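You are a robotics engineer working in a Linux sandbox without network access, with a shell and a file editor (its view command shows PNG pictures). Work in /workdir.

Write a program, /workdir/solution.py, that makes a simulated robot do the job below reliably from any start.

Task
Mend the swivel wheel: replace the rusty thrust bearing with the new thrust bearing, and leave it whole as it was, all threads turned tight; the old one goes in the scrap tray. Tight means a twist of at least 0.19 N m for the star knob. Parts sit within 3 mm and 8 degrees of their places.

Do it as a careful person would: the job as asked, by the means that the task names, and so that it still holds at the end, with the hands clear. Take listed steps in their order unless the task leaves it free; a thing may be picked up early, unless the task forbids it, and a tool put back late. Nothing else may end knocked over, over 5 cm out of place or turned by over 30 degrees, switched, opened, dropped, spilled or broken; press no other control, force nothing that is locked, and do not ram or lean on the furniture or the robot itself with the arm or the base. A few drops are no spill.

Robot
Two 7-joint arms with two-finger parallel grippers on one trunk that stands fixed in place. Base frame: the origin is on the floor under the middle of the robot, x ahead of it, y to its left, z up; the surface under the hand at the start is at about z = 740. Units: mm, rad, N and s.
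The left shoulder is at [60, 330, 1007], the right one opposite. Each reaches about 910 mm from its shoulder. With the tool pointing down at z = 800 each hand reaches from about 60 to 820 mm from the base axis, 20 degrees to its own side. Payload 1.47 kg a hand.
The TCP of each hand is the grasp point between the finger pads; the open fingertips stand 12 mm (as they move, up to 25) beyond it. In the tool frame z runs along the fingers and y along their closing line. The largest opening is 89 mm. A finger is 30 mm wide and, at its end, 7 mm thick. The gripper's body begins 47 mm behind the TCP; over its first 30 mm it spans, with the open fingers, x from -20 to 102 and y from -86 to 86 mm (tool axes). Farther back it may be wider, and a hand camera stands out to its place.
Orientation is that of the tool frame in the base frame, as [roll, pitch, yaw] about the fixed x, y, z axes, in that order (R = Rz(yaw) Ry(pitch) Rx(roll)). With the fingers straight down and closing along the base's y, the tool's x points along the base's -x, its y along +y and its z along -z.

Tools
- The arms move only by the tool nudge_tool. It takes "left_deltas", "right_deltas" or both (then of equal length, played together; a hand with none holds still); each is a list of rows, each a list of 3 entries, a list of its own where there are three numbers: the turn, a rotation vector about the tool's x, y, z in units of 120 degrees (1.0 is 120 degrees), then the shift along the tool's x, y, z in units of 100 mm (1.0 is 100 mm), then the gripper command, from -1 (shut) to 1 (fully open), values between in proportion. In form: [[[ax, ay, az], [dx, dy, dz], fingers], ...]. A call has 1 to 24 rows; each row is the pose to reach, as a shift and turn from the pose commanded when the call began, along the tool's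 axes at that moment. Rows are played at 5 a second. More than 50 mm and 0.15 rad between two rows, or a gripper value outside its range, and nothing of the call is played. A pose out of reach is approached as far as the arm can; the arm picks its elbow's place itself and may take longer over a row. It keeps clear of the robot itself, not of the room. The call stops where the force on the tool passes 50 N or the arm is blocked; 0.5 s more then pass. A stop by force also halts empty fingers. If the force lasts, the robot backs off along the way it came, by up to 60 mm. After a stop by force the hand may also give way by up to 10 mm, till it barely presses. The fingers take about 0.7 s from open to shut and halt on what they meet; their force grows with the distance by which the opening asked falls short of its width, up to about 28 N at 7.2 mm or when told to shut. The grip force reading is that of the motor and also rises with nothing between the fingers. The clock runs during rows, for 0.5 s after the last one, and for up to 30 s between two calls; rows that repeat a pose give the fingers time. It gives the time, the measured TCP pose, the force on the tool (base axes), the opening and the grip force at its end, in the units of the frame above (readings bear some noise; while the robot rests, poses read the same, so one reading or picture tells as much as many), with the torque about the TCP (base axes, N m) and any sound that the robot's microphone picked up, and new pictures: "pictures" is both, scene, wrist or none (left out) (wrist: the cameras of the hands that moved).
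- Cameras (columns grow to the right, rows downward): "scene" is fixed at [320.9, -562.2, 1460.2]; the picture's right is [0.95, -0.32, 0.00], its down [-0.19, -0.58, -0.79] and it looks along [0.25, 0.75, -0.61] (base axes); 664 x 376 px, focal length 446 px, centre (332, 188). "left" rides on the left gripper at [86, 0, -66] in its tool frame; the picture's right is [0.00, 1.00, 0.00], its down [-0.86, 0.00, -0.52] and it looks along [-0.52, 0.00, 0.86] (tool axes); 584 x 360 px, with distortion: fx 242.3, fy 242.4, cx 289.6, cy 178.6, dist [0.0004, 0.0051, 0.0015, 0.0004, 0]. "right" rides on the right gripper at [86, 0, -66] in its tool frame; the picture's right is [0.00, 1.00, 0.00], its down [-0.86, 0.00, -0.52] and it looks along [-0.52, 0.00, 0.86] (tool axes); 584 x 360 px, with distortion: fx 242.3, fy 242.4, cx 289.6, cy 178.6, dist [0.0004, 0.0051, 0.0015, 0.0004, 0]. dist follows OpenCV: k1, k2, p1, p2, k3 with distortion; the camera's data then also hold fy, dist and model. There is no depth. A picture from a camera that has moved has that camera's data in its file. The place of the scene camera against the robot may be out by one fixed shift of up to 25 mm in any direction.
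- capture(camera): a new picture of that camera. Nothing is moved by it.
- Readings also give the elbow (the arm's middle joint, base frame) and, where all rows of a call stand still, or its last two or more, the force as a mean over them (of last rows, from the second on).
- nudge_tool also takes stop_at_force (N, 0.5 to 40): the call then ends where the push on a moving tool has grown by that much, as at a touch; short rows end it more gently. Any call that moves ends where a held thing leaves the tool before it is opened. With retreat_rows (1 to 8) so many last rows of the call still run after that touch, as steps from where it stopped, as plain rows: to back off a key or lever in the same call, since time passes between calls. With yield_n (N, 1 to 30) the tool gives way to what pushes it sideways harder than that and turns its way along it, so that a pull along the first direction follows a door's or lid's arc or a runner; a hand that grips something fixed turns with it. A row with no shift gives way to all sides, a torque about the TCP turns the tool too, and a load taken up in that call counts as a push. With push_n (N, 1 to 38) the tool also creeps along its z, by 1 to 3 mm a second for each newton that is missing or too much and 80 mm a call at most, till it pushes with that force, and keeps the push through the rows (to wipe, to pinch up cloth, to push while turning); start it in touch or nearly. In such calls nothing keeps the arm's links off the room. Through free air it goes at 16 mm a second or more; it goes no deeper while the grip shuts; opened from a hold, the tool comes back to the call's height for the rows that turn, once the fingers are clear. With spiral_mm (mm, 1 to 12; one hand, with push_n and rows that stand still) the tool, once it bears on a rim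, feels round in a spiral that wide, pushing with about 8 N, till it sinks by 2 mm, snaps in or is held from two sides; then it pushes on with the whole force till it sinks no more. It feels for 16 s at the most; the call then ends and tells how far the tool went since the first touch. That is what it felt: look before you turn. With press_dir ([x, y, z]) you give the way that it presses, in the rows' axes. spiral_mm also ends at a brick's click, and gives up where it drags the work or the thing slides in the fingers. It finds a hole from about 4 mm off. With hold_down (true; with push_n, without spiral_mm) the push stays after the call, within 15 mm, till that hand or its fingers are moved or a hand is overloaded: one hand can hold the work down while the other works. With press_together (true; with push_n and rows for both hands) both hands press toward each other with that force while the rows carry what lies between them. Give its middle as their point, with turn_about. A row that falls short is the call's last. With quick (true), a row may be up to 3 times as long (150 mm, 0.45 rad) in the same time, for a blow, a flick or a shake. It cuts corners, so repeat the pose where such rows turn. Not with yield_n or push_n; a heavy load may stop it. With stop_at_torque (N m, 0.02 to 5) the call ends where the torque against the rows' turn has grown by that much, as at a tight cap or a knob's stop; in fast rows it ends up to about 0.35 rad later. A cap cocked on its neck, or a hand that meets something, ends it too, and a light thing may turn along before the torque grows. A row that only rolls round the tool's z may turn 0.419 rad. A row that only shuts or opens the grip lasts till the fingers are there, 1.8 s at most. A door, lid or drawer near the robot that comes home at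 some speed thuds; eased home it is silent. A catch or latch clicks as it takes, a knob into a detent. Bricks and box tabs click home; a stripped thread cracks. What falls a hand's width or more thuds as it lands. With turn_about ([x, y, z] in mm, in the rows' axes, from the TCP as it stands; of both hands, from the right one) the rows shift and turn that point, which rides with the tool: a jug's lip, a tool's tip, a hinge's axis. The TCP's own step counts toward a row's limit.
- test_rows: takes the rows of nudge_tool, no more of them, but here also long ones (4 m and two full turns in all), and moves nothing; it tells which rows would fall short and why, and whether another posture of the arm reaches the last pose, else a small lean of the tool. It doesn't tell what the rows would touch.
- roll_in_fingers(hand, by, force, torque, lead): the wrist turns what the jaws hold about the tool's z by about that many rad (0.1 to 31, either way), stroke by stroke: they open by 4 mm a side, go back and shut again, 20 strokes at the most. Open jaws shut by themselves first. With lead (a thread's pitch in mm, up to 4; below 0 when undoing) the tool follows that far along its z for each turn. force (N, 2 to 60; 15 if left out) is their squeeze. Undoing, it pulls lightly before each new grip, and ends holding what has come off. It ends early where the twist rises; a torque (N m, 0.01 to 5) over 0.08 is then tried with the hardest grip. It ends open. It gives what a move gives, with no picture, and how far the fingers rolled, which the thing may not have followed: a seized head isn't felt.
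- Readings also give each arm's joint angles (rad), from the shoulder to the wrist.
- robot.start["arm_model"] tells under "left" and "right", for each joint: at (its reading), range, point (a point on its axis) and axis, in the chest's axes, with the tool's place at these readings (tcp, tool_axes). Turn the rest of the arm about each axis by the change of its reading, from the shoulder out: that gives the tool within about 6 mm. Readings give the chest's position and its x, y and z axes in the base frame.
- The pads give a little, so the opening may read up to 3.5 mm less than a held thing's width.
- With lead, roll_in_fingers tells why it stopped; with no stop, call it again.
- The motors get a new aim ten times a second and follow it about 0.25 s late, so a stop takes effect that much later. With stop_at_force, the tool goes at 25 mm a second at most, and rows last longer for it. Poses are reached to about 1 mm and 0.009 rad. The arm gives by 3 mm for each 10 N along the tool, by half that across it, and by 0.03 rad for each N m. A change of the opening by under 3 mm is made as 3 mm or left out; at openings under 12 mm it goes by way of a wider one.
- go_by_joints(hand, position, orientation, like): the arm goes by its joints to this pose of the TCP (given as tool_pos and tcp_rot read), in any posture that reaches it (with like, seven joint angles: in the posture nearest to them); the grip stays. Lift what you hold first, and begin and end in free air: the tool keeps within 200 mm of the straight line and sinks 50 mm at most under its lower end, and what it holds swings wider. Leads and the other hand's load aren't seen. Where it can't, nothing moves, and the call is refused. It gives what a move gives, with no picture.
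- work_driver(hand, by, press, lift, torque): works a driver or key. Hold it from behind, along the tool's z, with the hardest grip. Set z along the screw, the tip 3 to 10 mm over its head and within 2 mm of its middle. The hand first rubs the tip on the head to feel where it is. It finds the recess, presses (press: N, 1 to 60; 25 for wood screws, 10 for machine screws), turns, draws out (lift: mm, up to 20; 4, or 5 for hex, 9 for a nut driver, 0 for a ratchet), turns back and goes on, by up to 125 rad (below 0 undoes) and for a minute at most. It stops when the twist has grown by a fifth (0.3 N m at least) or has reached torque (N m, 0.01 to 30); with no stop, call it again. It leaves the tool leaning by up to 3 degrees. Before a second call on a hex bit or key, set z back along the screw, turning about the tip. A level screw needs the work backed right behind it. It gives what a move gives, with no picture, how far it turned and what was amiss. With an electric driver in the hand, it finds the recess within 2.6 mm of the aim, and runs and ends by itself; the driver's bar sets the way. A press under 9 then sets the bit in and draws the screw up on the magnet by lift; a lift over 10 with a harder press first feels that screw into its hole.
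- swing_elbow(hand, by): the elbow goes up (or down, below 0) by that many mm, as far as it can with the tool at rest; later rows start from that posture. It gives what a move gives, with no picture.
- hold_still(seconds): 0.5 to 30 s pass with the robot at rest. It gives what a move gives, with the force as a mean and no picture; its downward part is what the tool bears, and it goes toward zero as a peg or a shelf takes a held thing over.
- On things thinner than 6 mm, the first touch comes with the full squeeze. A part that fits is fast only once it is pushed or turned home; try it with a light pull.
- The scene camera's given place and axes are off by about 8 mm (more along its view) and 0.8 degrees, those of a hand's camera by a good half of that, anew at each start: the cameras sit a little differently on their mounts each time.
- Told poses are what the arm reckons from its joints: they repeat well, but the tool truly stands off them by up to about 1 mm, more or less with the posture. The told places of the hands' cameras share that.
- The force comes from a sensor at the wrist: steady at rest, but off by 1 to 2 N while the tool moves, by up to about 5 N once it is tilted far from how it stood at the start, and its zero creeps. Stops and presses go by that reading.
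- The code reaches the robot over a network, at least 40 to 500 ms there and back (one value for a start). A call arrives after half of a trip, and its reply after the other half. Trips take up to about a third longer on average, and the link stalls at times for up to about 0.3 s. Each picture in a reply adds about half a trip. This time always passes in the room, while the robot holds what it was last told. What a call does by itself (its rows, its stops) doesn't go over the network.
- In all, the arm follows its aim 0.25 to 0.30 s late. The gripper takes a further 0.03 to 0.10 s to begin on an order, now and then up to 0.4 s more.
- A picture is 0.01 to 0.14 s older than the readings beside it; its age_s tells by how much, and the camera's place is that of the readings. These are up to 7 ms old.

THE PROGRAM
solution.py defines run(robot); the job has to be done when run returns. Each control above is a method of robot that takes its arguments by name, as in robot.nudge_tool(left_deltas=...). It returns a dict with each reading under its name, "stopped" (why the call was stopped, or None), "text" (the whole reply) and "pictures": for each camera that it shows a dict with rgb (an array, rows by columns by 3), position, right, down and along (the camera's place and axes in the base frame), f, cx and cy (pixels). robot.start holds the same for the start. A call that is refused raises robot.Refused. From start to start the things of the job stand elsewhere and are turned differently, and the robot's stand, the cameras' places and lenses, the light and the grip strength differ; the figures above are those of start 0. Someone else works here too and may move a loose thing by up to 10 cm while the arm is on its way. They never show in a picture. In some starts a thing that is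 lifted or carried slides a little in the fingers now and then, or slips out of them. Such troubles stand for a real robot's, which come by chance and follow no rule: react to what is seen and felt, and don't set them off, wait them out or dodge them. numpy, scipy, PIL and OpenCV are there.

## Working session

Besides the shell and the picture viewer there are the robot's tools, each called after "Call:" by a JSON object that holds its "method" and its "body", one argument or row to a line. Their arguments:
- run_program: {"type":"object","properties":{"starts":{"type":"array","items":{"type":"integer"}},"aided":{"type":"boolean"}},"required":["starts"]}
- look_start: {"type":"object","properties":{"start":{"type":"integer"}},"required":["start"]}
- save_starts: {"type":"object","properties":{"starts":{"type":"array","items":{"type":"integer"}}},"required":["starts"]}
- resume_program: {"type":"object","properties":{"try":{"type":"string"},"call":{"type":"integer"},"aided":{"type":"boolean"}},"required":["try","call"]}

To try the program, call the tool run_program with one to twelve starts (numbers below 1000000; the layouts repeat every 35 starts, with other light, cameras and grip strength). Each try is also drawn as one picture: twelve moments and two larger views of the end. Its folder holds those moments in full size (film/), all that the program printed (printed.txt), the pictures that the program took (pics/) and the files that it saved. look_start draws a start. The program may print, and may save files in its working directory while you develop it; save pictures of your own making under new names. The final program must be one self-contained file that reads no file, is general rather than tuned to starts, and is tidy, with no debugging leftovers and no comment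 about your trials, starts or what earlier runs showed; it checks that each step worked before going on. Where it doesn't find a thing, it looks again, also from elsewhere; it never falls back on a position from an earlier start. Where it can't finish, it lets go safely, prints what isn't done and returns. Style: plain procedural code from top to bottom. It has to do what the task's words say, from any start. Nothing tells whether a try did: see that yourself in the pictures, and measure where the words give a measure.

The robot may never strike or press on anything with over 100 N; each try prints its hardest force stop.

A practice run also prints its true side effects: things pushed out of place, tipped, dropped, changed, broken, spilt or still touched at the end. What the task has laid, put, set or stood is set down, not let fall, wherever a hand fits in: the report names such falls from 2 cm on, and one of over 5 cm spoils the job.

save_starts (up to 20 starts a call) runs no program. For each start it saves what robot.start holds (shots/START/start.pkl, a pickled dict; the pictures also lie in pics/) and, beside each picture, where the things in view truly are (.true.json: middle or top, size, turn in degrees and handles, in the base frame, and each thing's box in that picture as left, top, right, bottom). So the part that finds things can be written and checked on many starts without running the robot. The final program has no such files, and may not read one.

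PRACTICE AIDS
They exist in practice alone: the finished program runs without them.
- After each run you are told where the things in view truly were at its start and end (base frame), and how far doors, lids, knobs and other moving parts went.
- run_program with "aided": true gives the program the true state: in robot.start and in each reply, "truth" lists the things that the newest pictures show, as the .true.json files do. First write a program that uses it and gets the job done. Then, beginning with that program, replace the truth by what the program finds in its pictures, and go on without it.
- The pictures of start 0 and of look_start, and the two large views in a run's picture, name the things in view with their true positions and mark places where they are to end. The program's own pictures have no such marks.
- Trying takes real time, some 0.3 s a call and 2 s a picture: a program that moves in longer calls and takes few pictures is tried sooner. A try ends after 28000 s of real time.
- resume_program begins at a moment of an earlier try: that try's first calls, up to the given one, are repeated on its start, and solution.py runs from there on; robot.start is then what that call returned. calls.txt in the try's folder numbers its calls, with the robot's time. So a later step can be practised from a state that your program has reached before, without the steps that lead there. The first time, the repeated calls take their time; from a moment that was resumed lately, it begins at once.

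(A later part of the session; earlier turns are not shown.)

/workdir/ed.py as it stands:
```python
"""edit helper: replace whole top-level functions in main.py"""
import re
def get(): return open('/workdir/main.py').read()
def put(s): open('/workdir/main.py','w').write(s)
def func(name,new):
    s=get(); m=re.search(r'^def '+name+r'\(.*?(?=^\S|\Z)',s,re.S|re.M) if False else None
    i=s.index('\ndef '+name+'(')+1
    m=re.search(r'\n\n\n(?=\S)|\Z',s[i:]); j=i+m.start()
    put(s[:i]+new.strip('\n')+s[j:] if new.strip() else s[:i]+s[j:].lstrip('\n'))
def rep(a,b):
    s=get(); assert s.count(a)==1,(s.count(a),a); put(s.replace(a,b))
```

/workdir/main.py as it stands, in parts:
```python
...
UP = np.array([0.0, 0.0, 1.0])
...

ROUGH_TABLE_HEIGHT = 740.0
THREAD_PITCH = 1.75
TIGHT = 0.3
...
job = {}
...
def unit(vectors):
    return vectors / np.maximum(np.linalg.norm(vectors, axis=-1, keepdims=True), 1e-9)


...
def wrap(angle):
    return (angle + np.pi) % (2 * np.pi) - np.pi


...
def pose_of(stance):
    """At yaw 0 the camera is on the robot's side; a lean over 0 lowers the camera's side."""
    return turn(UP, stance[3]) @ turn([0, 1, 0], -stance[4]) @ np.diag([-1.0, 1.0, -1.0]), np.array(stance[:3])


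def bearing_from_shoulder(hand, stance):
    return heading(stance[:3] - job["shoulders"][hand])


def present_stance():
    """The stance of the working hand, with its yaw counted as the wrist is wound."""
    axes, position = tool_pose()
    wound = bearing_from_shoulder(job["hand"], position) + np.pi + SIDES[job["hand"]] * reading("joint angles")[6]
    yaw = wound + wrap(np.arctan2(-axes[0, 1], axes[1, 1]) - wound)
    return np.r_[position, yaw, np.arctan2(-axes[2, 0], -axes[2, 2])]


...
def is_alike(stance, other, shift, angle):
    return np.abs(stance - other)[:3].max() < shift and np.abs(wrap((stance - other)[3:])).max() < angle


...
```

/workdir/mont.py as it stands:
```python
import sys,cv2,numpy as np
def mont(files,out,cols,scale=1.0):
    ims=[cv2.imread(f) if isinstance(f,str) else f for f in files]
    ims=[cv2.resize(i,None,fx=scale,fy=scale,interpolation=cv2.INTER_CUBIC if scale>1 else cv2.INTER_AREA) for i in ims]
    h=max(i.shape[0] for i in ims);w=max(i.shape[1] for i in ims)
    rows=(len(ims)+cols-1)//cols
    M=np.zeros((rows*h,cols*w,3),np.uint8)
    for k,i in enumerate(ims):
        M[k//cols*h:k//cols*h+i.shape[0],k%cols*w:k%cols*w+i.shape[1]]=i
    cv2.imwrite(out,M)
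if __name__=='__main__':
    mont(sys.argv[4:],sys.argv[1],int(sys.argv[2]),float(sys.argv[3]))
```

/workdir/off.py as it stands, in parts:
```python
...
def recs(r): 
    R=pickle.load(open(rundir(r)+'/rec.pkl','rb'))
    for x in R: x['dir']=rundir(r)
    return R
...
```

```bash
cd /workdir && f(){ sed -E 's/ +/ /g; s/hand out of reach, approached as far as the arm can//; s/\| (left|right) joints allow.*//; s/F \[[^]]*\]//; s/\{.*\}//; s/Tz \S+//' | cut -c1-150; }; sed -n '20,27p;52,84p;205,216p' runs/016_start23/log.txt | f; echo; sed -n '308,392p' runs/016_start23/log.txt | f
```

```text
 15 26.1 = note bracket at [574. -35. 897.7] tilt 0 ERR [-1. -0. -0.3] ttilt 0 [] (0.0s)
 15 26.1 = note collar at [573.7 -49.6 924.7] tilt 0 ERR [-1.3 0.4 -0.3] ttilt 0 [] (0.0s)
 15 26.1 = note knob at [572.3 -49.6 944.5] tilt 0 ERR [-2.7 0.4 -0.5] ttilt 0 [] (0.0s)
 15 26.1 = measure_stack (True, [], (array([573.7, -49.6, 864.7]), np.float64(-0.4), 'at [572.3 -49.6 944.5] tilt 0 ERR [-2.7 0.4 -0.5] ttilt 0')) (0.
 15 26.1 find ('tray',)
 16 28.2 . r swing_elbow 0  [574.1 -49.8 988.9 y180 l-0.00] w 88.9  q [ 0.9 0.4 -0.5]  
 17 29.8 . r 4 [593.9 -141.0 980.7 y180 l-0.00] w 88.9  q [ 0.8 0.4 -0.5]  
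 18 31.9 . r 6 [630.1 -290.9 936.5 y180 l0.00] w 88.9  q [ 0.5 0.4 -0.5]  
 33 230.2 . r 1  [573.9 -50.7 997.2 y388 l-0.00] w 45.6  q [0. 0.5 0.6]  
 33 230.2 = measure_hold knob [0.73, 0.8, 0.7] mid [-0.3 0. 20.6] up -0.00 at [572.6 -50.6 970.4] tilt 0 ERR [-2.4 0.4 -0.6] ttilt 1 (0.8s)
 33 230.2 put ('knob', 'table')
 33 230.2 INJECTED DROP knob 0
 34 232.8 . r 3 [541.9 -49.5 993.7 y383 l-0.00] w 52.1  q [-0. 0.3 0.6]  
 34 232.8 TEXT right joints allow a turn about the tool's z of: [6.109, -0.175] | heard: thud
 35 234.1 . r 1 [541.9 -49.4 993.6 y383 l-0.00] w 0.0  q [-0. 0.3 0.6]  
 35 234.1 !! put the knob slipped out of the fingers
 35 234.1 back_off 
 35 234.1 let_go 
 36 235.5 . r 1 [541.9 -49.4 993.6 y383 l-0.00] w 43.7  q [-0. 0.3 0.6]  
 37 237.2 . r 5  [542.2 -48.9 1014.0 y383 l-0.01] w 43.7  q [-0. 0.3 0.6]  
 37 237.2 find ('knob',)
 38 240.1 . r 6 [471.0 -50.9 873.3 y360 l0.30] w 43.7  q [0. 0.1 0.6]  
 39 241.8 . r 1  [471.1 -50.9 872.4 y360 l0.30] w 43.7  q [0. 0.1 0.6]  
 39 241.8 = note knob at [641.1 39.7 764.9] tilt 180 ERR [-4.9 -5.3 -0.1] ttilt 180 [0.69, 0.16, 0.25] (0.0s)
 39 241.8 = accept knob True share 0.69 col 0.63 (0.0s)
 39 241.8 pick ('knob', 'table')
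 39 241.8 = plan_pick knob right [640.7 37.6 781.0 y-75 l0.30] w 45.5 (0.2s)
 40 244.9 . r 3 [499.6 -35.1 948.3 y347 l0.31] w 63.5  q [0.1 0.1 0.6]  
 41 246.6 . r 5 [564.5 -3.0 972.0 y318 l0.30] w 63.5  q [0.3 0.5 0.5]  
 42 248.3 . r 5 [631.4 32.7 951.7 y289 l0.30] w 63.5  q [0.6 1.1 0.3]  
 42 248.3 TEXT right : row 5 (row 5: the arm is stretched; short by 5.0 mm and 0.035 rad) 
 43 249.2 . r 2 [632.3 33.8 941.3 y288 l0.29] w 63.5  q [0.6 1.1 0.3]  
 43 249.2 TEXT right : row 1 (row 1: the arm is stretched; short by 10.0 mm and 0.017 rad) 
 43 249.2 !! pick the arm doesn't reach that far
 43 249.2 back_off 
 43 249.2 let_go 
 44 250.4 . r 1 [632.5 33.7 940.8 y288 l0.30] w 77.5  q [0.6 1.1 0.3]  
 45 251.7 . r 5  [630.2 32.5 948.5 y288 l0.30] w 77.5  q [0.6 1.1 0.2]  
 45 251.7 TEXT right : row 3 (row 3: the arm is stretched; short by 5.0 mm and 0.0 rad) 
 45 251.7 find ('knob',)
 46 253.2 . r 2 [628.5 42.6 940.9 y291 l0.21] w 77.5  q [0.6 1. 0.2]  
118 388.2 = accept collar True share 0.57 col 0.76 (0.0s)
118 388.2 = plan_pick collar right [573.1 -49.9 945.9 y-270 l0.00] w 29.5 (0.7s)
119 390.1 . r 1 [573.6 -49.5 986.5 y90 l-0.01] w 47.5  q [ 1.3 0.6 -1.1]  
120 393.0 . r 11  [573.2 -50.0 946.0 y90 l0.00] w 47.5  q [ 1.3 0.7 -1.1]  
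121 394.1 . r 1 [573.0 -49.8 945.8 y90 l0.00] w 30.0  q [ 1.3 0.7 -1.1]  
122 396.7 . r 9  [573.9 -50.1 986.1 y90 l0.00] w 30.0  q [ 1.3 0.6 -1.1]  
123 397.6 . r 1  [573.8 -50.0 985.8 y90 l0.00] w 30.0  q [ 1.3 0.6 -1.1]  
123 397.6 = measure_hold collar [0.62, 0.64, 0.66] mid [-0. 0. 21.5] up 0.00 at [573.8 -49.9 964.3] tilt 0 ERR [-1.2 0.1 -0.7] ttilt 0 (0.2s)
123 397.6 put ('collar', 'table')
124 399.8 . r swing_elbow 0  [573.2 -50.2 986.1 y90 l0.00] w 30.0  q [ 0.9 0.4 -0.5]  
125 401.1 . r 2 [534.3 -69.0 978.8 y90 l0.00] w 30.0  q [ 1. 0.3 -0.6]  
126 403.5 . r 8 [390.6 -140.6 811.6 y90 l0.00] w 30.0  q [ 1. -0. -0.5]  

180 502.3 . r 1  [499.3 -69.2 822.1 y360 l0.30] w 39.1  q [ 1.1 0.7 -0.8]  
180 502.3 = measure_hold new bearing [0.51, 0.53, 0.58] mid [ 8.6 0.2 23. ] up 0.30 at [497.8 -68.9 797.6] tilt 0 ERR [ 0.8 0.1 -0.4] ttilt 0 (0.1s)
180 502.3 put ('new bearing', 'stem')
180 502.3 INJECTED DROP new bearing 0
181 504.0 . r 3 [499.0 -68.3 895.1 y360 l0.30] w 46.4  q [ 1.2 0.6 -0.9]  
182 505.3 . r 1 [499.3 -68.6 894.0 y360 l0.30] w 0.0  q [ 1.2 0.6 -0.9]  
182 505.3 !! put the new bearing slipped out of the fingers
182 505.3 back_off 
182 505.3 let_go 
183 506.6 . r 1 [499.3 -68.6 894.0 y360 l0.30] w 43.7  q [ 1.2 0.6 -0.9]  
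184 508.4 . r 5  [499.4 -69.0 914.8 y360 l0.30] w 43.7  q [ 1.2 0.6 -0.9]  
184 508.4 find ('new bearing',)
185 509.9 . r 3 [463.4 -69.3 889.3 y360 l0.00] w 43.7  q [ 1. 0.7 -0.8]  
186 510.9 . r 1  [463.8 -70.0 889.1 y360 l0.00] w 43.7  q [ 1. 0.7 -0.8]  
186 510.9 = note new bearing at [497.6 -83.3 757.3] tilt 0 ERR [ 1.6 -0.3 -0.7] ttilt 0 [0.68, 0.65, 0.28] (0.0s)
186 510.9 = accept new bearing True share 0.68 col 0.56 (0.0s)
186 510.9 pick ('new bearing', 'stem')
186 510.9 = plan_pick new bearing right [498.5 -83.3 781.3 y-0 l0.30] w 39.0 (0.5s)
187 513.7 . r 3 [498.0 -83.0 825.4 y360 l0.30] w 56.6  q [ 1.1 0.7 -0.8]  
188 514.6 . r 1  [498.2 -83.1 825.6 y360 l0.30] w 56.6  q [ 1.1 0.7 -0.8]  
188 514.6 = note new bearing at [496.8 -82.8 758. ] tilt 0 ERR [ 0.8 0.2 -0. ] ttilt 0 [0.6] (0.0s)
188 514.6 = plan_pick new bearing right [497.7 -82.8 782.0 y-0 l0.30] w 39.0 (0.5s)
189 516.4 . r 1 [498.4 -83.3 822.2 y360 l0.30] w 56.6  q [ 1.1 0.7 -0.8]  
190 519.3 . r 11  [497.1 -82.3 781.5 y360 l0.30] w 56.6  q [ 1.1 0.7 -0.7]  
191 521.0 . r 1 [497.2 -82.5 781.9 y360 l0.30] w 39.1  q [ 1.1 0.7 -0.7]  
192 523.6 . r 9  [497.3 -82.2 821.6 y360 l0.30] w 39.1  q [ 1.1 0.7 -0.8]  
193 524.5 . r 1  [497.3 -82.2 821.3 y360 l0.30] w 39.1  q [ 1.1 0.7 -0.8]  
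193 524.5 = measure_hold new bearing [0.5, 0.53, 0.55] mid [ 7.5 0.2 23.2] up 0.30 at [497. -82. 796.9] tilt 0 ERR [ 1. 0. -0.1] ttilt 0 (0.1s)
193 524.5 put ('new bearing', 'stem')
194 526.2 . r 3 [499.4 -81.0 894.8 y360 l0.30] w 39.1  q [ 1.2 0.6 -0.9]  
195 527.1 . r 1 [502.3 -80.6 906.0 y359 l0.30] w 39.1  q [ 1.2 0.6 -0.9]  
196 528.4 . r 3 [534.0 -66.3 984.4 y353 l0.30] w 39.1  q [ 1.1 0.7 -1. ]  
197 529.8 . r 2 [574.5 -50.9 984.4 y345 l0.30] w 39.1  q [ 0.7 1.1 -1. ]  
198 531.5 . r 1 [573.1 -48.9 984.9 y345 l0.30] w 39.1  q [ 0.8 1.1 -1.3]  
199 532.4 . r 1  [573.3 -48.8 985.1 y345 l0.30] w 39.1  q [ 0.8 1.1 -1.3]  
199 532.4 = measure_hold new bearing [0.59, 0.56, 0.5] mid [ 7.4 -0. 23. ] up 0.30 at [573.1 -48.7 960.9] tilt 0 ERR [ 2.1 0.3 -1.1] ttilt 0 (0.2s)
200 533.6 . r 1 [574.5 -50.1 980.8 y345 l0.30] w 39.1  q [ 0.8 1.1 -1.2]  
201 534.5 . r 1 [574.3 -49.0 976.1 y345 l0.30] w 39.1  q [ 0.8 1.1 -1.2]  
202 536.9 . r 8  [574.1 -49.4 964.6 y345 l0.30] w 39.1  q [ 0.9 1.1 -1.2]  
203 539.5 . r 9  [574.0 -49.8 952.3 y345 l0.30] w 39.1  q [ 0.9 1. -1.1]  
204 541.2 . r 24  [574.2 -49.6 950.8 y345 l0.30] w 39.1  q [ 0.9 1. -1.1]  STOP stopped in row 5 (right hand): the force on the tool changed by as muc
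205 543.3 . r 7  [573.8 -49.6 984.2 y345 l0.30] w 39.1  q [ 0.8 1.1 -1.1]  
206 544.2 . r 1  [574.0 -50.0 984.1 y345 l0.30] w 39.1  q [ 0.8 1.1 -1.1]  
206 544.2 = measure_hold new bearing [0.37, 0.36, 0.51] mid [ 5. 0.1 15. ] up 0.30 at [573.7 -49.8 968.3] tilt 0 ERR [1.7 0.2 7.3] ttilt 7 (0.1s)
207 545.6 . r swing_elbow 0  [574.0 -49.9 984.1 y345 l0.30] w 39.1  q [ 0.8 1.1 -1.1]  
208 546.5 . r 1 [573.4 -49.4 976.0 y345 l0.30] w 39.1  q [ 0.8 1.1 -1. ]  
209 547.5 . r 1 [574.7 -50.6 975.4 y345 l0.30] w 39.1  q [ 0.8 1.1 -1. ]  
210 548.5 . r 1  [574.6 -50.5 975.8 y345 l0.30] w 39.1  q [ 0.8 1.1 -1. ]  
210 548.5 = measure_hold new bearing [0.34, 0.39, 0.5] mid [ 5.1 -0.1 15.4] up 0.30 at [574.3 -50.5 959.6] tilt 0 ERR [1.3 0.5 7.6] ttilt 6 (0.2s)
211 549.9 . r 1 [574.5 -49.8 973.3 y345 l0.30] w 39.1  q [ 0.8 1.1 -1. ]  
212 550.8 . r 1 [573.4 -48.9 968.3 y345 l0.30] w 39.1  q [ 0.8 1. -1. ]  
213 553.4 . r 8  [574.1 -48.8 958.8 y345 l0.30] w 39.1  q [ 0.9 1. -1. ]  STOP stopped in row 8 (right hand): the force on the tool changed by as much
214 562.0 . r 1  [572.8 -51.7 950.7 y345 l0.31] w 38.8  q [ 0.9 1. -1. ]  STOP stopped in row 1 (right hand): it sank and bears again, or is held from
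215 563.7 . r 24  [573.1 -51.1 950.4 y346 l0.31] w 38.8  q [ 0.9 1. -1. ]  STOP stopped in row 5 (right hand): the force on the tool changed by as muc
216 565.6 . r 6  [573.5 -52.0 975.5 y345 l0.31] w 38.8  q [ 0.8 1.1 -1.1]  
217 566.5 . r 1  [573.2 -51.7 976.3 y345 l0.31] w 38.8  q [ 0.8 1.1 -1.1]  
217 566.5 = measure_hold new bearing [0.37, 0.43, 0.56] mid [ 7.3 0.3 22.6] up 0.30 at [573. -51.6 952.5] tilt 1 ERR [ 1. 1.4 -0.5] ttilt 7 (0.2s)
218 567.8 . r 1 [573.8 -50.0 982.8 y345 l0.30] w 38.8  q [ 0.7 1.1 -1. ]  
219 568.7 . r 1  [574.0 -50.2 983.3 y345 l0.30] w 38.8  q [ 0.7 1.1 -1. ]  
219 568.7 = measure_hold new bearing [0.38, 0.43, 0.59] mid [ 4.8 -0.1 14.3] up 0.30 at [573.7 -50.2 968.2] tilt 0 ERR [0.7 0.8 8.2] ttilt 6 (0.1s)
220 569.9 . r 1 [576.3 -49.3 972.8 y345 l0.30] w 38.8  q [ 0.8 1.1 -1.1]  
221 570.9 . r 1 [575.8 -49.8 967.3 y345 l0.30] w 38.8  q [ 0.8 1.1 -1.1]  
222 573.4 . r 9  [576.3 -49.4 954.6 y345 l0.30] w 38.8  q [ 0.9 1.1 -1.1]  
223 576.0 . r 8  [576.1 -49.3 950.0 y345 l0.30] w 38.8  q [ 0.9 1.1 -1.1]  STOP stopped in row 8 (right hand): the force on the tool changed by as muc
224 582.0 . r 1  [573.4 -51.6 950.6 y345 l0.31] w 38.8  q [ 0.9 1. -1.1]  STOP stopped in row 1 (right hand): it sank and bears again, or is held from
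225 583.7 . r 24  [573.6 -51.4 950.6 y345 l0.31] w 38.8  q [ 0.9 1. -1.1]  STOP stopped in row 5 (right hand): the force on the tool changed by as muc
226 585.4 . r 5  [573.4 -51.7 974.3 y345 l0.31] w 38.8  q [ 0.9 1. -1.1]  
227 586.3 . r 1  [573.2 -51.6 974.3 y345 l0.31] w 38.8  q [ 0.9 1. -1.1]  
227 586.3 = measure_hold new bearing [0.53, 0.38, 0.57] mid [ 6.9 -0.3 21.1] up 0.30 at [573. -51.9 952.1] tilt 1 ERR [1. 0.1 0.1] ttilt 6 (0.1s)
228 588.4 . r swing_elbow 0  [573.3 -51.6 974.3 y345 l0.31] w 38.8  q [ 0.9 1. -1.1]  
229 589.6 . r 1 [573.3 -52.5 982.4 y345 l0.31] w 38.8  q [ 0.8 1. -1.1]  
230 590.6 . r 1 [574.1 -50.1 982.5 y345 l0.30] w 38.8  q [ 0.7 1.1 -1.1]  
231 591.7 . r 1 [573.3 -48.5 982.9 y345 l0.30] w 38.8  q [ 0.8 1.2 -1.4]  
232 592.8 . r 1  [573.5 -48.8 983.3 y345 l0.30] w 38.8  q [ 0.8 1.2 -1.5]  
232 592.8 = measure_hold new bearing [0.4, 0.42, 0.58] mid [10.1 -0.2 31.4] up 0.30 at [573.1 -48.8 950.3] tilt 0 ERR [ 1.1 0.2 -10.7] ttilt 5 (0.2s)
233 594.1 . r 1 [573.5 -48.7 983.4 y345 l0.30] w 38.8  q [ 0.8 1.2 -1.5]  
233 594.1 TEXT right : row 1 (row 1: the arm is stretched; short by 6.0 mm and 0.0 rad) 
233 594.1 !! put the arm doesn't reach that far
233 594.1 back_off 
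234 595.8 . r 5  [572.3 -49.3 994.7 y345 l0.31] w 38.8  q [ 0.8 1.2 -1.5]  
234 595.8 TEXT right : row 4 (row 4: joint 6 at its end (1 is at the shoulder); short by 5.0 mm and 0.017 rad) 
234 595.8 put ('new bearing', 'stem')
235 596.9 . r swing_elbow 0  [572.2 -49.2 994.5 y345 l0.31] w 38.8  q [ 0.8 1.2 -1.5]  
236 597.8 . r 5 [571.7 -50.4 995.4 y344 l0.31] w 38.8  q [ 0.8 1.2 -1.5]  
236 597.8 TEXT right : row 1 (row 1: joint 6 at its end (1 is at the shoulder); short by 2.0 mm and 0.087 rad) 
```

```bash
cd /workdir && python3 -c "
from off import *
np.set_printoptions(precision=2)
for run,lo,hi in (('016_start23',0,200),('016_start45',60,110),('016_start47',45,130)):
  R=recs(run); print(run); last=None
  for r in R:
    if r['pic']==last or not lo<r['pic'][0]<hi: continue
    last=r['pic']
    n=r['job']['now']; h=r['job']['hand']
    M.job.clear(); M.job.update(r['job'])
    s=M.present_stance()
    print('  ',r['pic'][0],h[0],s[:3].round().astype(int),round(np.degrees(s[3])),round(s[4],2),np.round(n[h+'_joint angles'],1),r['args'])
" | cut -c1-140
```

```text
016_start23
   19 r [ 630 -291  936] 180 0.0 [ 0.5  0.4 -0.5  1.6  0.2  1.1 -0.1] ['tray']
   22 r [448 -75 832] 180 -0.6 [ 1.   0.1 -0.4  2.5 -1.4  0.3  1.9] ['new bearing']
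   33 r [574 -51 997] 388 -0.0 [ 0.   0.4  0.6  1.4 -0.3  1.3 -3. ] []
   39 r [471 -51 872] 360 0.3 [ 0.   0.1  0.6  2.3 -0.5  0.5 -2.1] ['knob']
   48 r [623  70 889] 300 0.01 [ 0.5  0.9  0.3  0.9 -0.3  1.3 -1.4] ['knob']
   54 r [637  51 825] 137 -0.95 [ 1.3  1.1 -0.8  1.2 -0.3  1.   1.8] ['knob']
   59 r [637  52 820] 138 -0.95 [ 1.3  1.1 -0.7  1.2 -0.3  1.   1.8] []
   68 r [390 -64 818] 90 0.7 [ 1.1  0.1 -0.6  2.6  1.4  0.7  0.9] []
   74 r [390 -63 819] 90 0.69 [ 1.1  0.1 -0.6  2.6  1.4  0.7  0.9] ['knob']
   78 r [383 -52 816] 91 0.6 [ 1.1  0.1 -0.6  2.5  1.3  0.6  1. ] ['knob']
   83 r [384 -52 812] 93 0.6 [ 1.2  0.1 -0.6  2.5  1.3  0.6  1. ] []
   86 r [390 -28 817] 90 -0.97 [ 1.5  0.9 -0.7  1.5 -0.1  1.6  2.4] []
   92 r [390 -29 813] 90 -0.97 [ 1.5  0.9 -0.7  1.5 -0.1  1.6  2.4] ['knob']
   94 r [391 -75 889] 90 0.0 [ 1.5 -0.1 -0.8  2.4 -0.1  0.9  2.3] ['knob']
   96 r [385 -39 814] 72 0.6 [ 1.8  0.1 -1.1  2.6  1.6  0.4  1.1] ['knob']
   101 r [384 -38 811] 73 0.6 [ 1.8  0.2 -1.1  2.6  1.7  0.4  1.1] []
   106 r [390 -16 811] 90 -1.05 [ 1.7  1.2 -1.   1.4  0.2  1.7  2.2] []
   112 r [389 -16 812] 90 -1.05 [ 1.7  1.2 -1.   1.4  0.2  1.7  2.2] ['knob']
   115 r [382 -47 819] 89 0.14 [ 2.   0.3 -1.3  2.4  0.6  0.6  1.8] ['knob']
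   118 r [574 -51 991] 90 0.0 [ 1.3  0.6 -1.1  1.4  0.6  1.4  1.7] ['collar']
   123 r [574 -50 986] 90 0.0 [ 1.3  0.6 -1.1  1.5  0.6  1.4  1.7] []
   127 r [ 391 -140  812] 90 0.0 [ 1.  -0.  -0.5  2.6 -0.   0.6  2.1] []
   133 r [ 389 -140  812] 90 0.0 [ 1.  -0.  -0.5  2.6 -0.   0.6  2.1] ['collar']
   138 r [573 -35 958] 180 -0.0 [ 0.8  0.4 -0.4  1.5  0.2  1.2  0.4] ['bracket']
   143 r [572 -36 990] 180 0.01 [ 0.8  0.4 -0.4  1.4  0.2  1.3  0.4] []
   146 r [390  60 822] 180 0.01 [ 1.1  0.3 -0.3  2.1  0.2  0.8  0.8] []
   152 r [390  60 822] 180 0.0 [ 1.1  0.3 -0.3  2.1  0.1  0.8  0.8] ['bracket']
   154 r [568 -49 940] 180 -0.78 [ 1.3  0.2 -0.8  2.2 -1.1  0.3  1.6] ['rusty bearing']
   159 r [568 -50 985] 180 -0.78 [ 1.3  0.1 -0.8  2.2 -1.   0.4  1.4] []
   163 r [ 567 -278  828] 225 -0.79 [ 0.1  0.6 -0.4  2.2 -1.5 -0.9  0.7] []
   170 r [ 594 -253  889] 225 0.0 [ 0.5  1.  -0.8  0.9 -2.4 -1.4  2.2] ['rusty bearing']
   175 r [500 -72 827] 360 0.3 [ 1.1  0.7 -0.8  1.7 -2.7 -0.7  0.2] ['new bearing']
   180 r [499 -69 822] 360 0.3 [ 1.1  0.7 -0.8  1.7 -2.7 -0.7  0.2] []
   186 r [464 -70 889] 360 0.0 [ 1.   0.7 -0.8  1.4 -2.6 -1.2  0.2] ['new bearing']
   188 r [498 -83 826] 360 0.3 [ 1.1  0.7 -0.8  1.7 -2.6 -0.7  0.2] ['new bearing']
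   193 r [497 -82 821] 360 0.3 [ 1.1  0.7 -0.8  1.7 -2.6 -0.7  0.2] []
   199 r [573 -49 985] 345 0.3 [ 0.8  1.1 -1.3  0.4 -2.2 -1.6  0.6] []
016_start45
   64 r [ 390 -140  813] 345 0.0 [-0.  -0.   0.6  2.6  0.   0.6 -2.4] ['collar']
   68 r [575 -36 961] 360 -0.0 [ 0.1  0.5  0.6  1.5 -0.3  1.2 -2.5] ['bracket']
   73 r [575 -36 993] 360 -0.0 [ 0.1  0.5  0.6  1.4 -0.2  1.3 -2.5] []
   80 r [442  11 892] 360 0.0 [ 0.1  0.3  0.6  2.  -0.2  0.9 -2.3] ['bracket']
   84 r [384 157 811] 233 -0.95 [ 0.1  1.3  1.2  2.2  0.6 -1.1 -1.3] ['bracket']
   89 r [382 157 806] 233 -0.95 [ 0.1  1.3  1.2  2.2  0.6 -1.1 -1.3] []
016_start47
   47 l [625 150 992] 300 0.0 [ 0.5  0.4 -0.2  1.4  0.1  1.3  2.3] ['collar']
   52 l [624 150 988] 300 0.0 [ 0.5  0.4 -0.2  1.4  0.1  1.3  2.4] []
   59 l [532 178 876] 315 0.3 [ 0.5  0.1 -0.2  2.3  0.3  0.5  2.4] ['collar']
   64 l [ 685 -146  834] 180 -0.59 [ 0.7  1.   0.   1.1 -0.6  0.7  1.1] ['collar']
   67 l [537   3 846] 180 -0.0 [ 0.3  0.5  0.3  1.7 -0.2  0.9  0.7] ['collar']
   76 l [ 328 -183  848] 180 0.0 [ 0.7  0.5  0.5  1.7 -0.3  0.9  1.3] ['collar']
   82 l [646 259 839] 240 0.3 [-0.1  0.6  0.1  1.5  0.2  1.1  1. ] ['collar']
   92 l [542 269 846] 240 -0.0 [ 0.2  0.2 -0.   2.1  0.   0.8  1.2] ['collar']
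   94 l [265 116 847] 240 0.0 [ 0.5 -0.4  0.3  2.8  0.2  0.7  1.7] ['collar']
   101 l [ 679 -144  834] 180 -0.6 [ 0.7  1.   0.1  1.1 -0.8  0.7  1.2] ['collar']
   103 l [ 240 -349  844] 165 -0.31 [ 1.2  0.9  0.4  1.2 -0.6  1.1  1.4] ['collar']
   108 l [270 279 845] 165 0.0 [ 0.2 -0.8  0.   3.1  0.   0.9 -0.1] ['collar']
   113 l [242 246 892] 270 -0.0 [ 1.3 -1.4 -0.8  2.9 -0.8  1.5  2.7] ['collar']
   119 l [236 237 892] 90 0.0 [ 1.7 -1.7 -0.9  2.9 -1.   1.9 -0.1] ['collar']
   121 l [243 150 817] 178 0.61 [ 2.1 -1.1 -1.6  2.5 -0.7  1.4  1.2] ['collar']
   123 l [274 153 891] 180 -0.0 [ 1.8 -1.1 -1.   2.7 -0.9  1.3  1.4] ['collar']
```

```bash
cd /workdir && python3 - <<'EOF'
from ed import *
func('strain','''
def arm_posture(hand, stance):
    """With the elbow up: the span from shoulder to wrist, and the wrist's bend, which flips over below 0."""
    along = pose_of(stance)[0][:, 2]
    forearm = reach = stance[:3] - HAND_LENGTH * along - job["shoulders"][hand]
    for _ in range(3):
        arm = reach - WRIST_OFFSET * unit(forearm - (forearm @ along) * along)
        span, outward = np.linalg.norm(arm), unit(arm * [1, 1, 0])
        at_wrist = np.arccos(np.clip((FOREARM ** 2 + span ** 2 - UPPER_ARM ** 2) / (2 * FOREARM * span), -1, 1))
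        slope = np.arcsin(arm[2] / span) - at_wrist - FOREARM_CRANK
        forearm = np.cos(slope) * outward + np.sin(slope) * UP
    return span, along @ (np.sin(slope) * outward - np.cos(slope) * UP)


def strain(hand, stance):
    """How awkward a stance is for the arm; endless where it is out of reach."""
    span, bend = arm_posture(hand, stance)
    slack = min(UPPER_ARM + FOREARM - span, span - 240)
    roll = abs(wrap(stance[3] - bearing_from_shoulder(hand, stance)))
    missed = any(arm == hand and is_alike(stance, other, 50, 0.3) for arm, other in job["missed stances"])
    if slack < 0 or bend < 0.15 or roll < 0.2 or stance[0] < 230 or missed:
        return np.inf
    return 0.15 * max(0, 30 - slack) + 12 * max(0, 0.4 - bend) + 4 * max(0, 0.6 - roll)
''')
rep('''ROUGH_TABLE_HEIGHT = 740.0
''','''UPPER_ARM, FOREARM, FOREARM_CRANK, WRIST_OFFSET, HAND_LENGTH = 297.7, 351.2, 0.22, 76.0, 247.0
ROUGH_TABLE_HEIGHT = 740.0
''')
EOF
python3 -c "
from off import *
np.set_printoptions(precision=2)
for run in ('016_start23','014_start7','014_start9','014_start3','016_start47'):
  R=recs(run); print(run); last=None
  for r in R:
    n=r['job']['now']; h=r['job']['hand']
    M.job.clear(); M.job.update(r['job'])
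    s=M.present_stance(); q=np.array(n[h+'_joint angles'])
    if last is not None and M.is_alike(s,last,60,0.3) or q[5]<0 or abs(s[4])<0.1 and q[3]<2.6 and q[3]>0.9: continue
    last=s
    sp,b=M.arm_posture(h,s)
    a=np.pi-q[3]+0.40; true=np.sqrt(297.7**2+351.2**2-2*297.7*351.2*np.cos(a))
    print('  ',r['pic'][0],h[0],s[:3].round().astype(int),round(np.degrees(s[3])),round(s[4],2),np.round(q[:6],1),f'span {sp:.0f}/{true:.0f} bend {b:.2f}/{np.sin(q[5])*np.cos(q[4]):.2f}')
" | cut -c1-140
```

```text
016_start23
   22 r [448 -75 832] 180 -0.6 [ 1.   0.1 -0.4  2.5 -1.4  0.3] span 313/327 bend 0.02/0.05
   39 r [471 -51 872] 360 0.3 [ 0.   0.1  0.6  2.3 -0.5  0.5] span 376/378 bend 0.47/0.46
   54 r [637  51 825] 137 -0.95 [ 1.3  1.1 -0.8  1.2 -0.3  1. ] span 604/599 bend 0.50/0.81
   68 r [390 -64 818] 90 0.7 [ 1.1  0.1 -0.6  2.6  1.4  0.7] span 304/310 bend 0.11/0.11
   86 r [390 -28 817] 90 -0.97 [ 1.5  0.9 -0.7  1.5 -0.1  1.6] span 553/549 bend 0.88/0.99
   96 r [385 -39 814] 72 0.6 [ 1.8  0.1 -1.1  2.6  1.6  0.4] span 289/308 bend -0.06/-0.03
   106 r [390 -16 811] 90 -1.05 [ 1.7  1.2 -1.   1.4  0.2  1.7] span 577/574 bend 0.85/0.97
   115 r [382 -47 819] 89 0.14 [ 2.   0.3 -1.3  2.4  0.6  0.6] span 335/344 bend 0.49/0.47
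   154 r [568 -49 940] 180 -0.78 [ 1.3  0.2 -0.8  2.2 -1.1  0.3] span 399/406 bend 0.10/0.13
014_start7
   17 l [ 633 -180  933] 180 -0.6 [ 1.4  1.2 -1.2  1.1  0.7  0.9] span 611/612 bend 0.65/0.59
   34 l [674  49 997] 315 -0.0 [ 0.5  0.9 -0.3  0.6  0.2  1.6] span 644/644 bend 1.00/0.97
   47 l [677  44 995] 285 0.16 [ 0.5  0.7 -0.2  1.   0.3  1.4] span 622/622 bend 0.97/0.94
   56 l [492 134 815] 285 0.14 [ 0.6  0.2 -0.2  2.3  0.3  0.6] span 381/384 bend 0.52/0.53
   66 l [672  65 959] 180 -0.15 [ 0.4  0.6  0.   1.3 -0.1  1.1] span 588/588 bend 0.91/0.90
   75 l [488 -60 824] 180 -0.17 [ 0.7  0.5  0.1  1.9 -0.2  0.7] span 477/477 bend 0.62/0.61
   83 l [668  49 942] 180 -0.79 [ 0.8  0.4 -0.4  1.9 -0.9  0.3] span 474/477 bend 0.13/0.16
   92 l [ 668 -178  829] 180 -0.78 [ 0.9  1.  -0.3  1.1 -0.7  0.6] span 608/607 bend 0.34/0.41
   112 l [675  49 982] 180 -0.0 [ 0.4  0.8  0.1  0.8 -0.1  1.5] span 639/639 bend 1.00/1.00
   180 l [675  50 992] 289 -0.0 [ 0.5  0.9 -0.2  0.7  0.1  1.6] span 644/644 bend 1.00/0.99
   195 l [ 675   50 1000] 38 -0.01 [ 0.3  1.   0.4  0.5 -0.3  1.7] span 647/647 bend 0.99/0.94
   210 l [675  50 994] 153 -0.0 [ 0.4  0.9  0.   0.6 -0.   1.6] span 644/644 bend 1.00/1.00
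014_start9
   23 r [663  71 839] 135 -0.6 [ 1.2  1.4 -1.4  0.8  0.7  1.3] span 636/637 bend 0.77/0.71
   36 r [675 -50 997] 364 0.02 [ 0.3  0.9  0.4  0.7 -0.3  1.6] span 641/642 bend 1.00/0.95
   48 r [681 -51 995] 345 0.16 [ 0.2  0.7  0.4  1.  -0.4  1.4] span 617/619 bend 0.96/0.91
   57 r [497  38 816] 345 0.14 [ 0.4  0.5  0.4  1.9 -0.5  0.8] span 480/484 bend 0.65/0.62
   67 r [672 -36 962] 360 0.15 [ 0.2  0.7  0.5  1.2 -0.4  1.2] span 601/603 bend 0.92/0.87
   75 r [ 487 -159  826] 345 0.14 [-0.1  0.1  0.5  2.4 -0.3  0.6] span 362/363 bend 0.51/0.50
   85 r [672 -49 944] 345 0.6 [ 0.2  0.5  0.3  1.7 -0.9  0.8] span 521/526 bend 0.49/0.45
   94 r [ 672 -275  831] 330 0.6 [ 0.   0.5  0.1  2.  -1.1  0.4] span 452/461 bend 0.18/0.19
   98 r [485 143 815] 330 0.7 [ 0.8  0.8  0.4  1.5 -1.1  1.2] span 554/559 bend 0.59/0.45
   129 r [688  43 829] 135 -0.78 [ 0.8  1.1 -0.2  0.8 -0.6  1.2] span 634/633 bend 0.65/0.75
   140 r [672 -47 985] 135 -0.68 [ 0.7  0.6 -0.1  1.3 -0.6  1.2] span 590/588 bend 0.71/0.75
   196 r [486 144 815] 135 -0.7 [ 1.1  0.9 -0.1  1.2 -0.6  1.3] span 595/594 bend 0.74/0.77
   213 r [676 -50 985] 135 -0.01 [ 0.4  0.9  0.1  0.7 -0.1  1.6] span 640/641 bend 1.00/0.99
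   226 r [ 488 -158  823] 165 -0.15 [ 0.2  0.1  0.2  2.4 -0.2  0.5] span 362/362 bend 0.50/0.49
   236 r [673 -36 995] 180 -0.15 [ 0.3  0.7  0.2  1.1 -0.2  1.3] span 613/613 bend 0.96/0.94
   284 r [676 -50 994] 338 -0.01 [ 0.2  1.   0.6  0.6 -0.5  1.7] span 646/645 bend 1.00/0.89
   298 r [ 675  -50 1001] 87 -0.0 [ 0.5  0.9 -0.1  0.6  0.1  1.6] span 647/646 bend 1.00/1.00
   313 r [675 -50 999] 202 -0.0 [ 0.4  0.9  0.1  0.6 -0.1  1.6] span 646/646 bend 1.00/0.99
014_start3
   23 l [581 203 839] 270 0.31 [ 1.2  0.8 -1.3  1.9  1.2  1.3] span 457/475 bend 0.65/0.37
   76 l [389 200 825] 180 0.0 [ 0.3 -0.1  0.   2.6 -0.   0.6] span 286/287 bend 0.59/0.59
   84 l [568 100 942] 180 -0.78 [ 0.2  0.1  0.2  2.3 -1.3  0.3] span 371/387 bend 0.04/0.07
   93 l [ 571 -131  829] 225 -0.77 [ 0.8  1.1  0.3  0.9 -1.   1.5] span 628/631 bend 0.71/0.54
   109 l [576 166 828] 270 0.3 [-0.3  0.4  0.5  2.   0.1  0.7] span 455/452 bend 0.62/0.64
   119 l [576  94 985] 270 0.28 [-0.2  0.3  0.6  1.7  0.1  1.1] span 512/511 bend 0.85/0.87
   132 l [389 199 823] 181 0.0 [-0.2 -0.1  0.6  2.6  0.2  0.6] span 286/286 bend 0.58/0.58
016_start47
   59 l [532 178 876] 315 0.3 [ 0.5  0.1 -0.2  2.3  0.3  0.5] span 372/373 bend 0.46/0.46
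   64 l [ 685 -146  834] 180 -0.59 [ 0.7  1.   0.   1.1 -0.6  0.7] span 614/615 bend 0.53/0.52
   82 l [646 259 839] 240 0.3 [-0.1  0.6  0.1  1.5  0.2  1.1] span 554/552 bend 0.88/0.89
   94 l [265 116 847] 240 0.0 [ 0.5 -0.4  0.3  2.8  0.2  0.7] span 237/238 bend 0.67/0.66
   101 l [ 679 -144  834] 180 -0.6 [ 0.7  1.   0.1  1.1 -0.8  0.7] span 609/610 bend 0.50/0.47
   103 l [ 240 -349  844] 165 -0.31 [ 1.2  0.9  0.4  1.2 -0.6  1.1] span 597/600 bend 0.79/0.70
   108 l [270 279 845] 165 0.0 [ 0.2 -0.8  0.   3.1  0.   0.9] span 164/164 bend 0.78/0.77
   113 l [242 246 892] 270 -0.0 [ 1.3 -1.4 -0.8  2.9 -0.8  1.5] span 181/203 bend 0.92/0.70
   119 l [236 237 892] 90 0.0 [ 1.7 -1.7 -0.9  2.9 -1.   1.9] span 181/215 bend 0.92/0.54
   121 l [243 150 817] 178 0.61 [ 2.1 -1.1 -1.6  2.5 -0.7  1.4] span 313/325 bend 0.87/0.76
   123 l [274 153 891] 180 -0.0 [ 1.8 -1.1 -1.   2.7 -0.9  1.3] span 240/261 bend 0.81/0.62
   132 l [ 708 -123  835] 120 -0.6 [ 0.8  1.  -0.5  1.1  1.1  0.7] span 602/609 bend 0.43/0.31
   145 l [256 377 816] 223 0.6 [ 0.8 -0.5 -1.3  2.7 -0.2  1.2] span 272/272 bend 0.90/0.90
   147 l [236 467 817] 265 0.6 [ 0.4 -0.5 -1.4  2.7 -0.2  1.1] span 276/274 bend 0.86/0.88
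   149 l [233 496 891] 270 -0.0 [-0.2 -0.9 -0.6  2.9 -0.5  1.1] span 209/218 bend 0.85/0.79
   153 l [242 331 845] 270 0.0 [ 0.2 -1.1 -0.2  3.1 -0.2  1.1] span 136/138 bend 0.87/0.85
   158 l [250 378 892] 240 -0.01 [ 0.9 -1.7 -0.9  2.9 -1.   1.9] span 178/212 bend 0.92/0.55
   171 l [641 257 841] 240 0.3 [ 2.3 -1.5 -1.5  1.4 -1.2  1.6] span 550/563 bend 0.88/0.36
   207 l [ 682 -124  835] 150 -0.61 [ 3.  -1.4 -1.7  1.3 -1.8  1. ] span 569/584 bend 0.27/-0.22
   213 l [635 259 839] 255 0.31 [ 2.2 -1.5 -1.5  1.6 -1.2  1.5] span 526/539 bend 0.81/0.36
   219 l [244  53 846] 255 0.0 [ 2.1 -0.6 -1.1  2.7 -0.7  0.9] span 270/282 bend 0.65/0.60
   225 l [ 678 -135  836] 150 -0.6 [ 0.8  0.9 -0.2  1.4  0.2  0.3] span 573/573 bend 0.29/0.29
   279 l [266 272 846] 150 -0.0 [ 0.7 -0.9 -0.5  3.  -0.5  1. ] span 161/167 bend 0.78/0.74
   281 l [267 379 846] 150 0.0 [ 0.4 -1.  -0.7  3.  -0.7  1.1] span 162/174 bend 0.79/0.69
```

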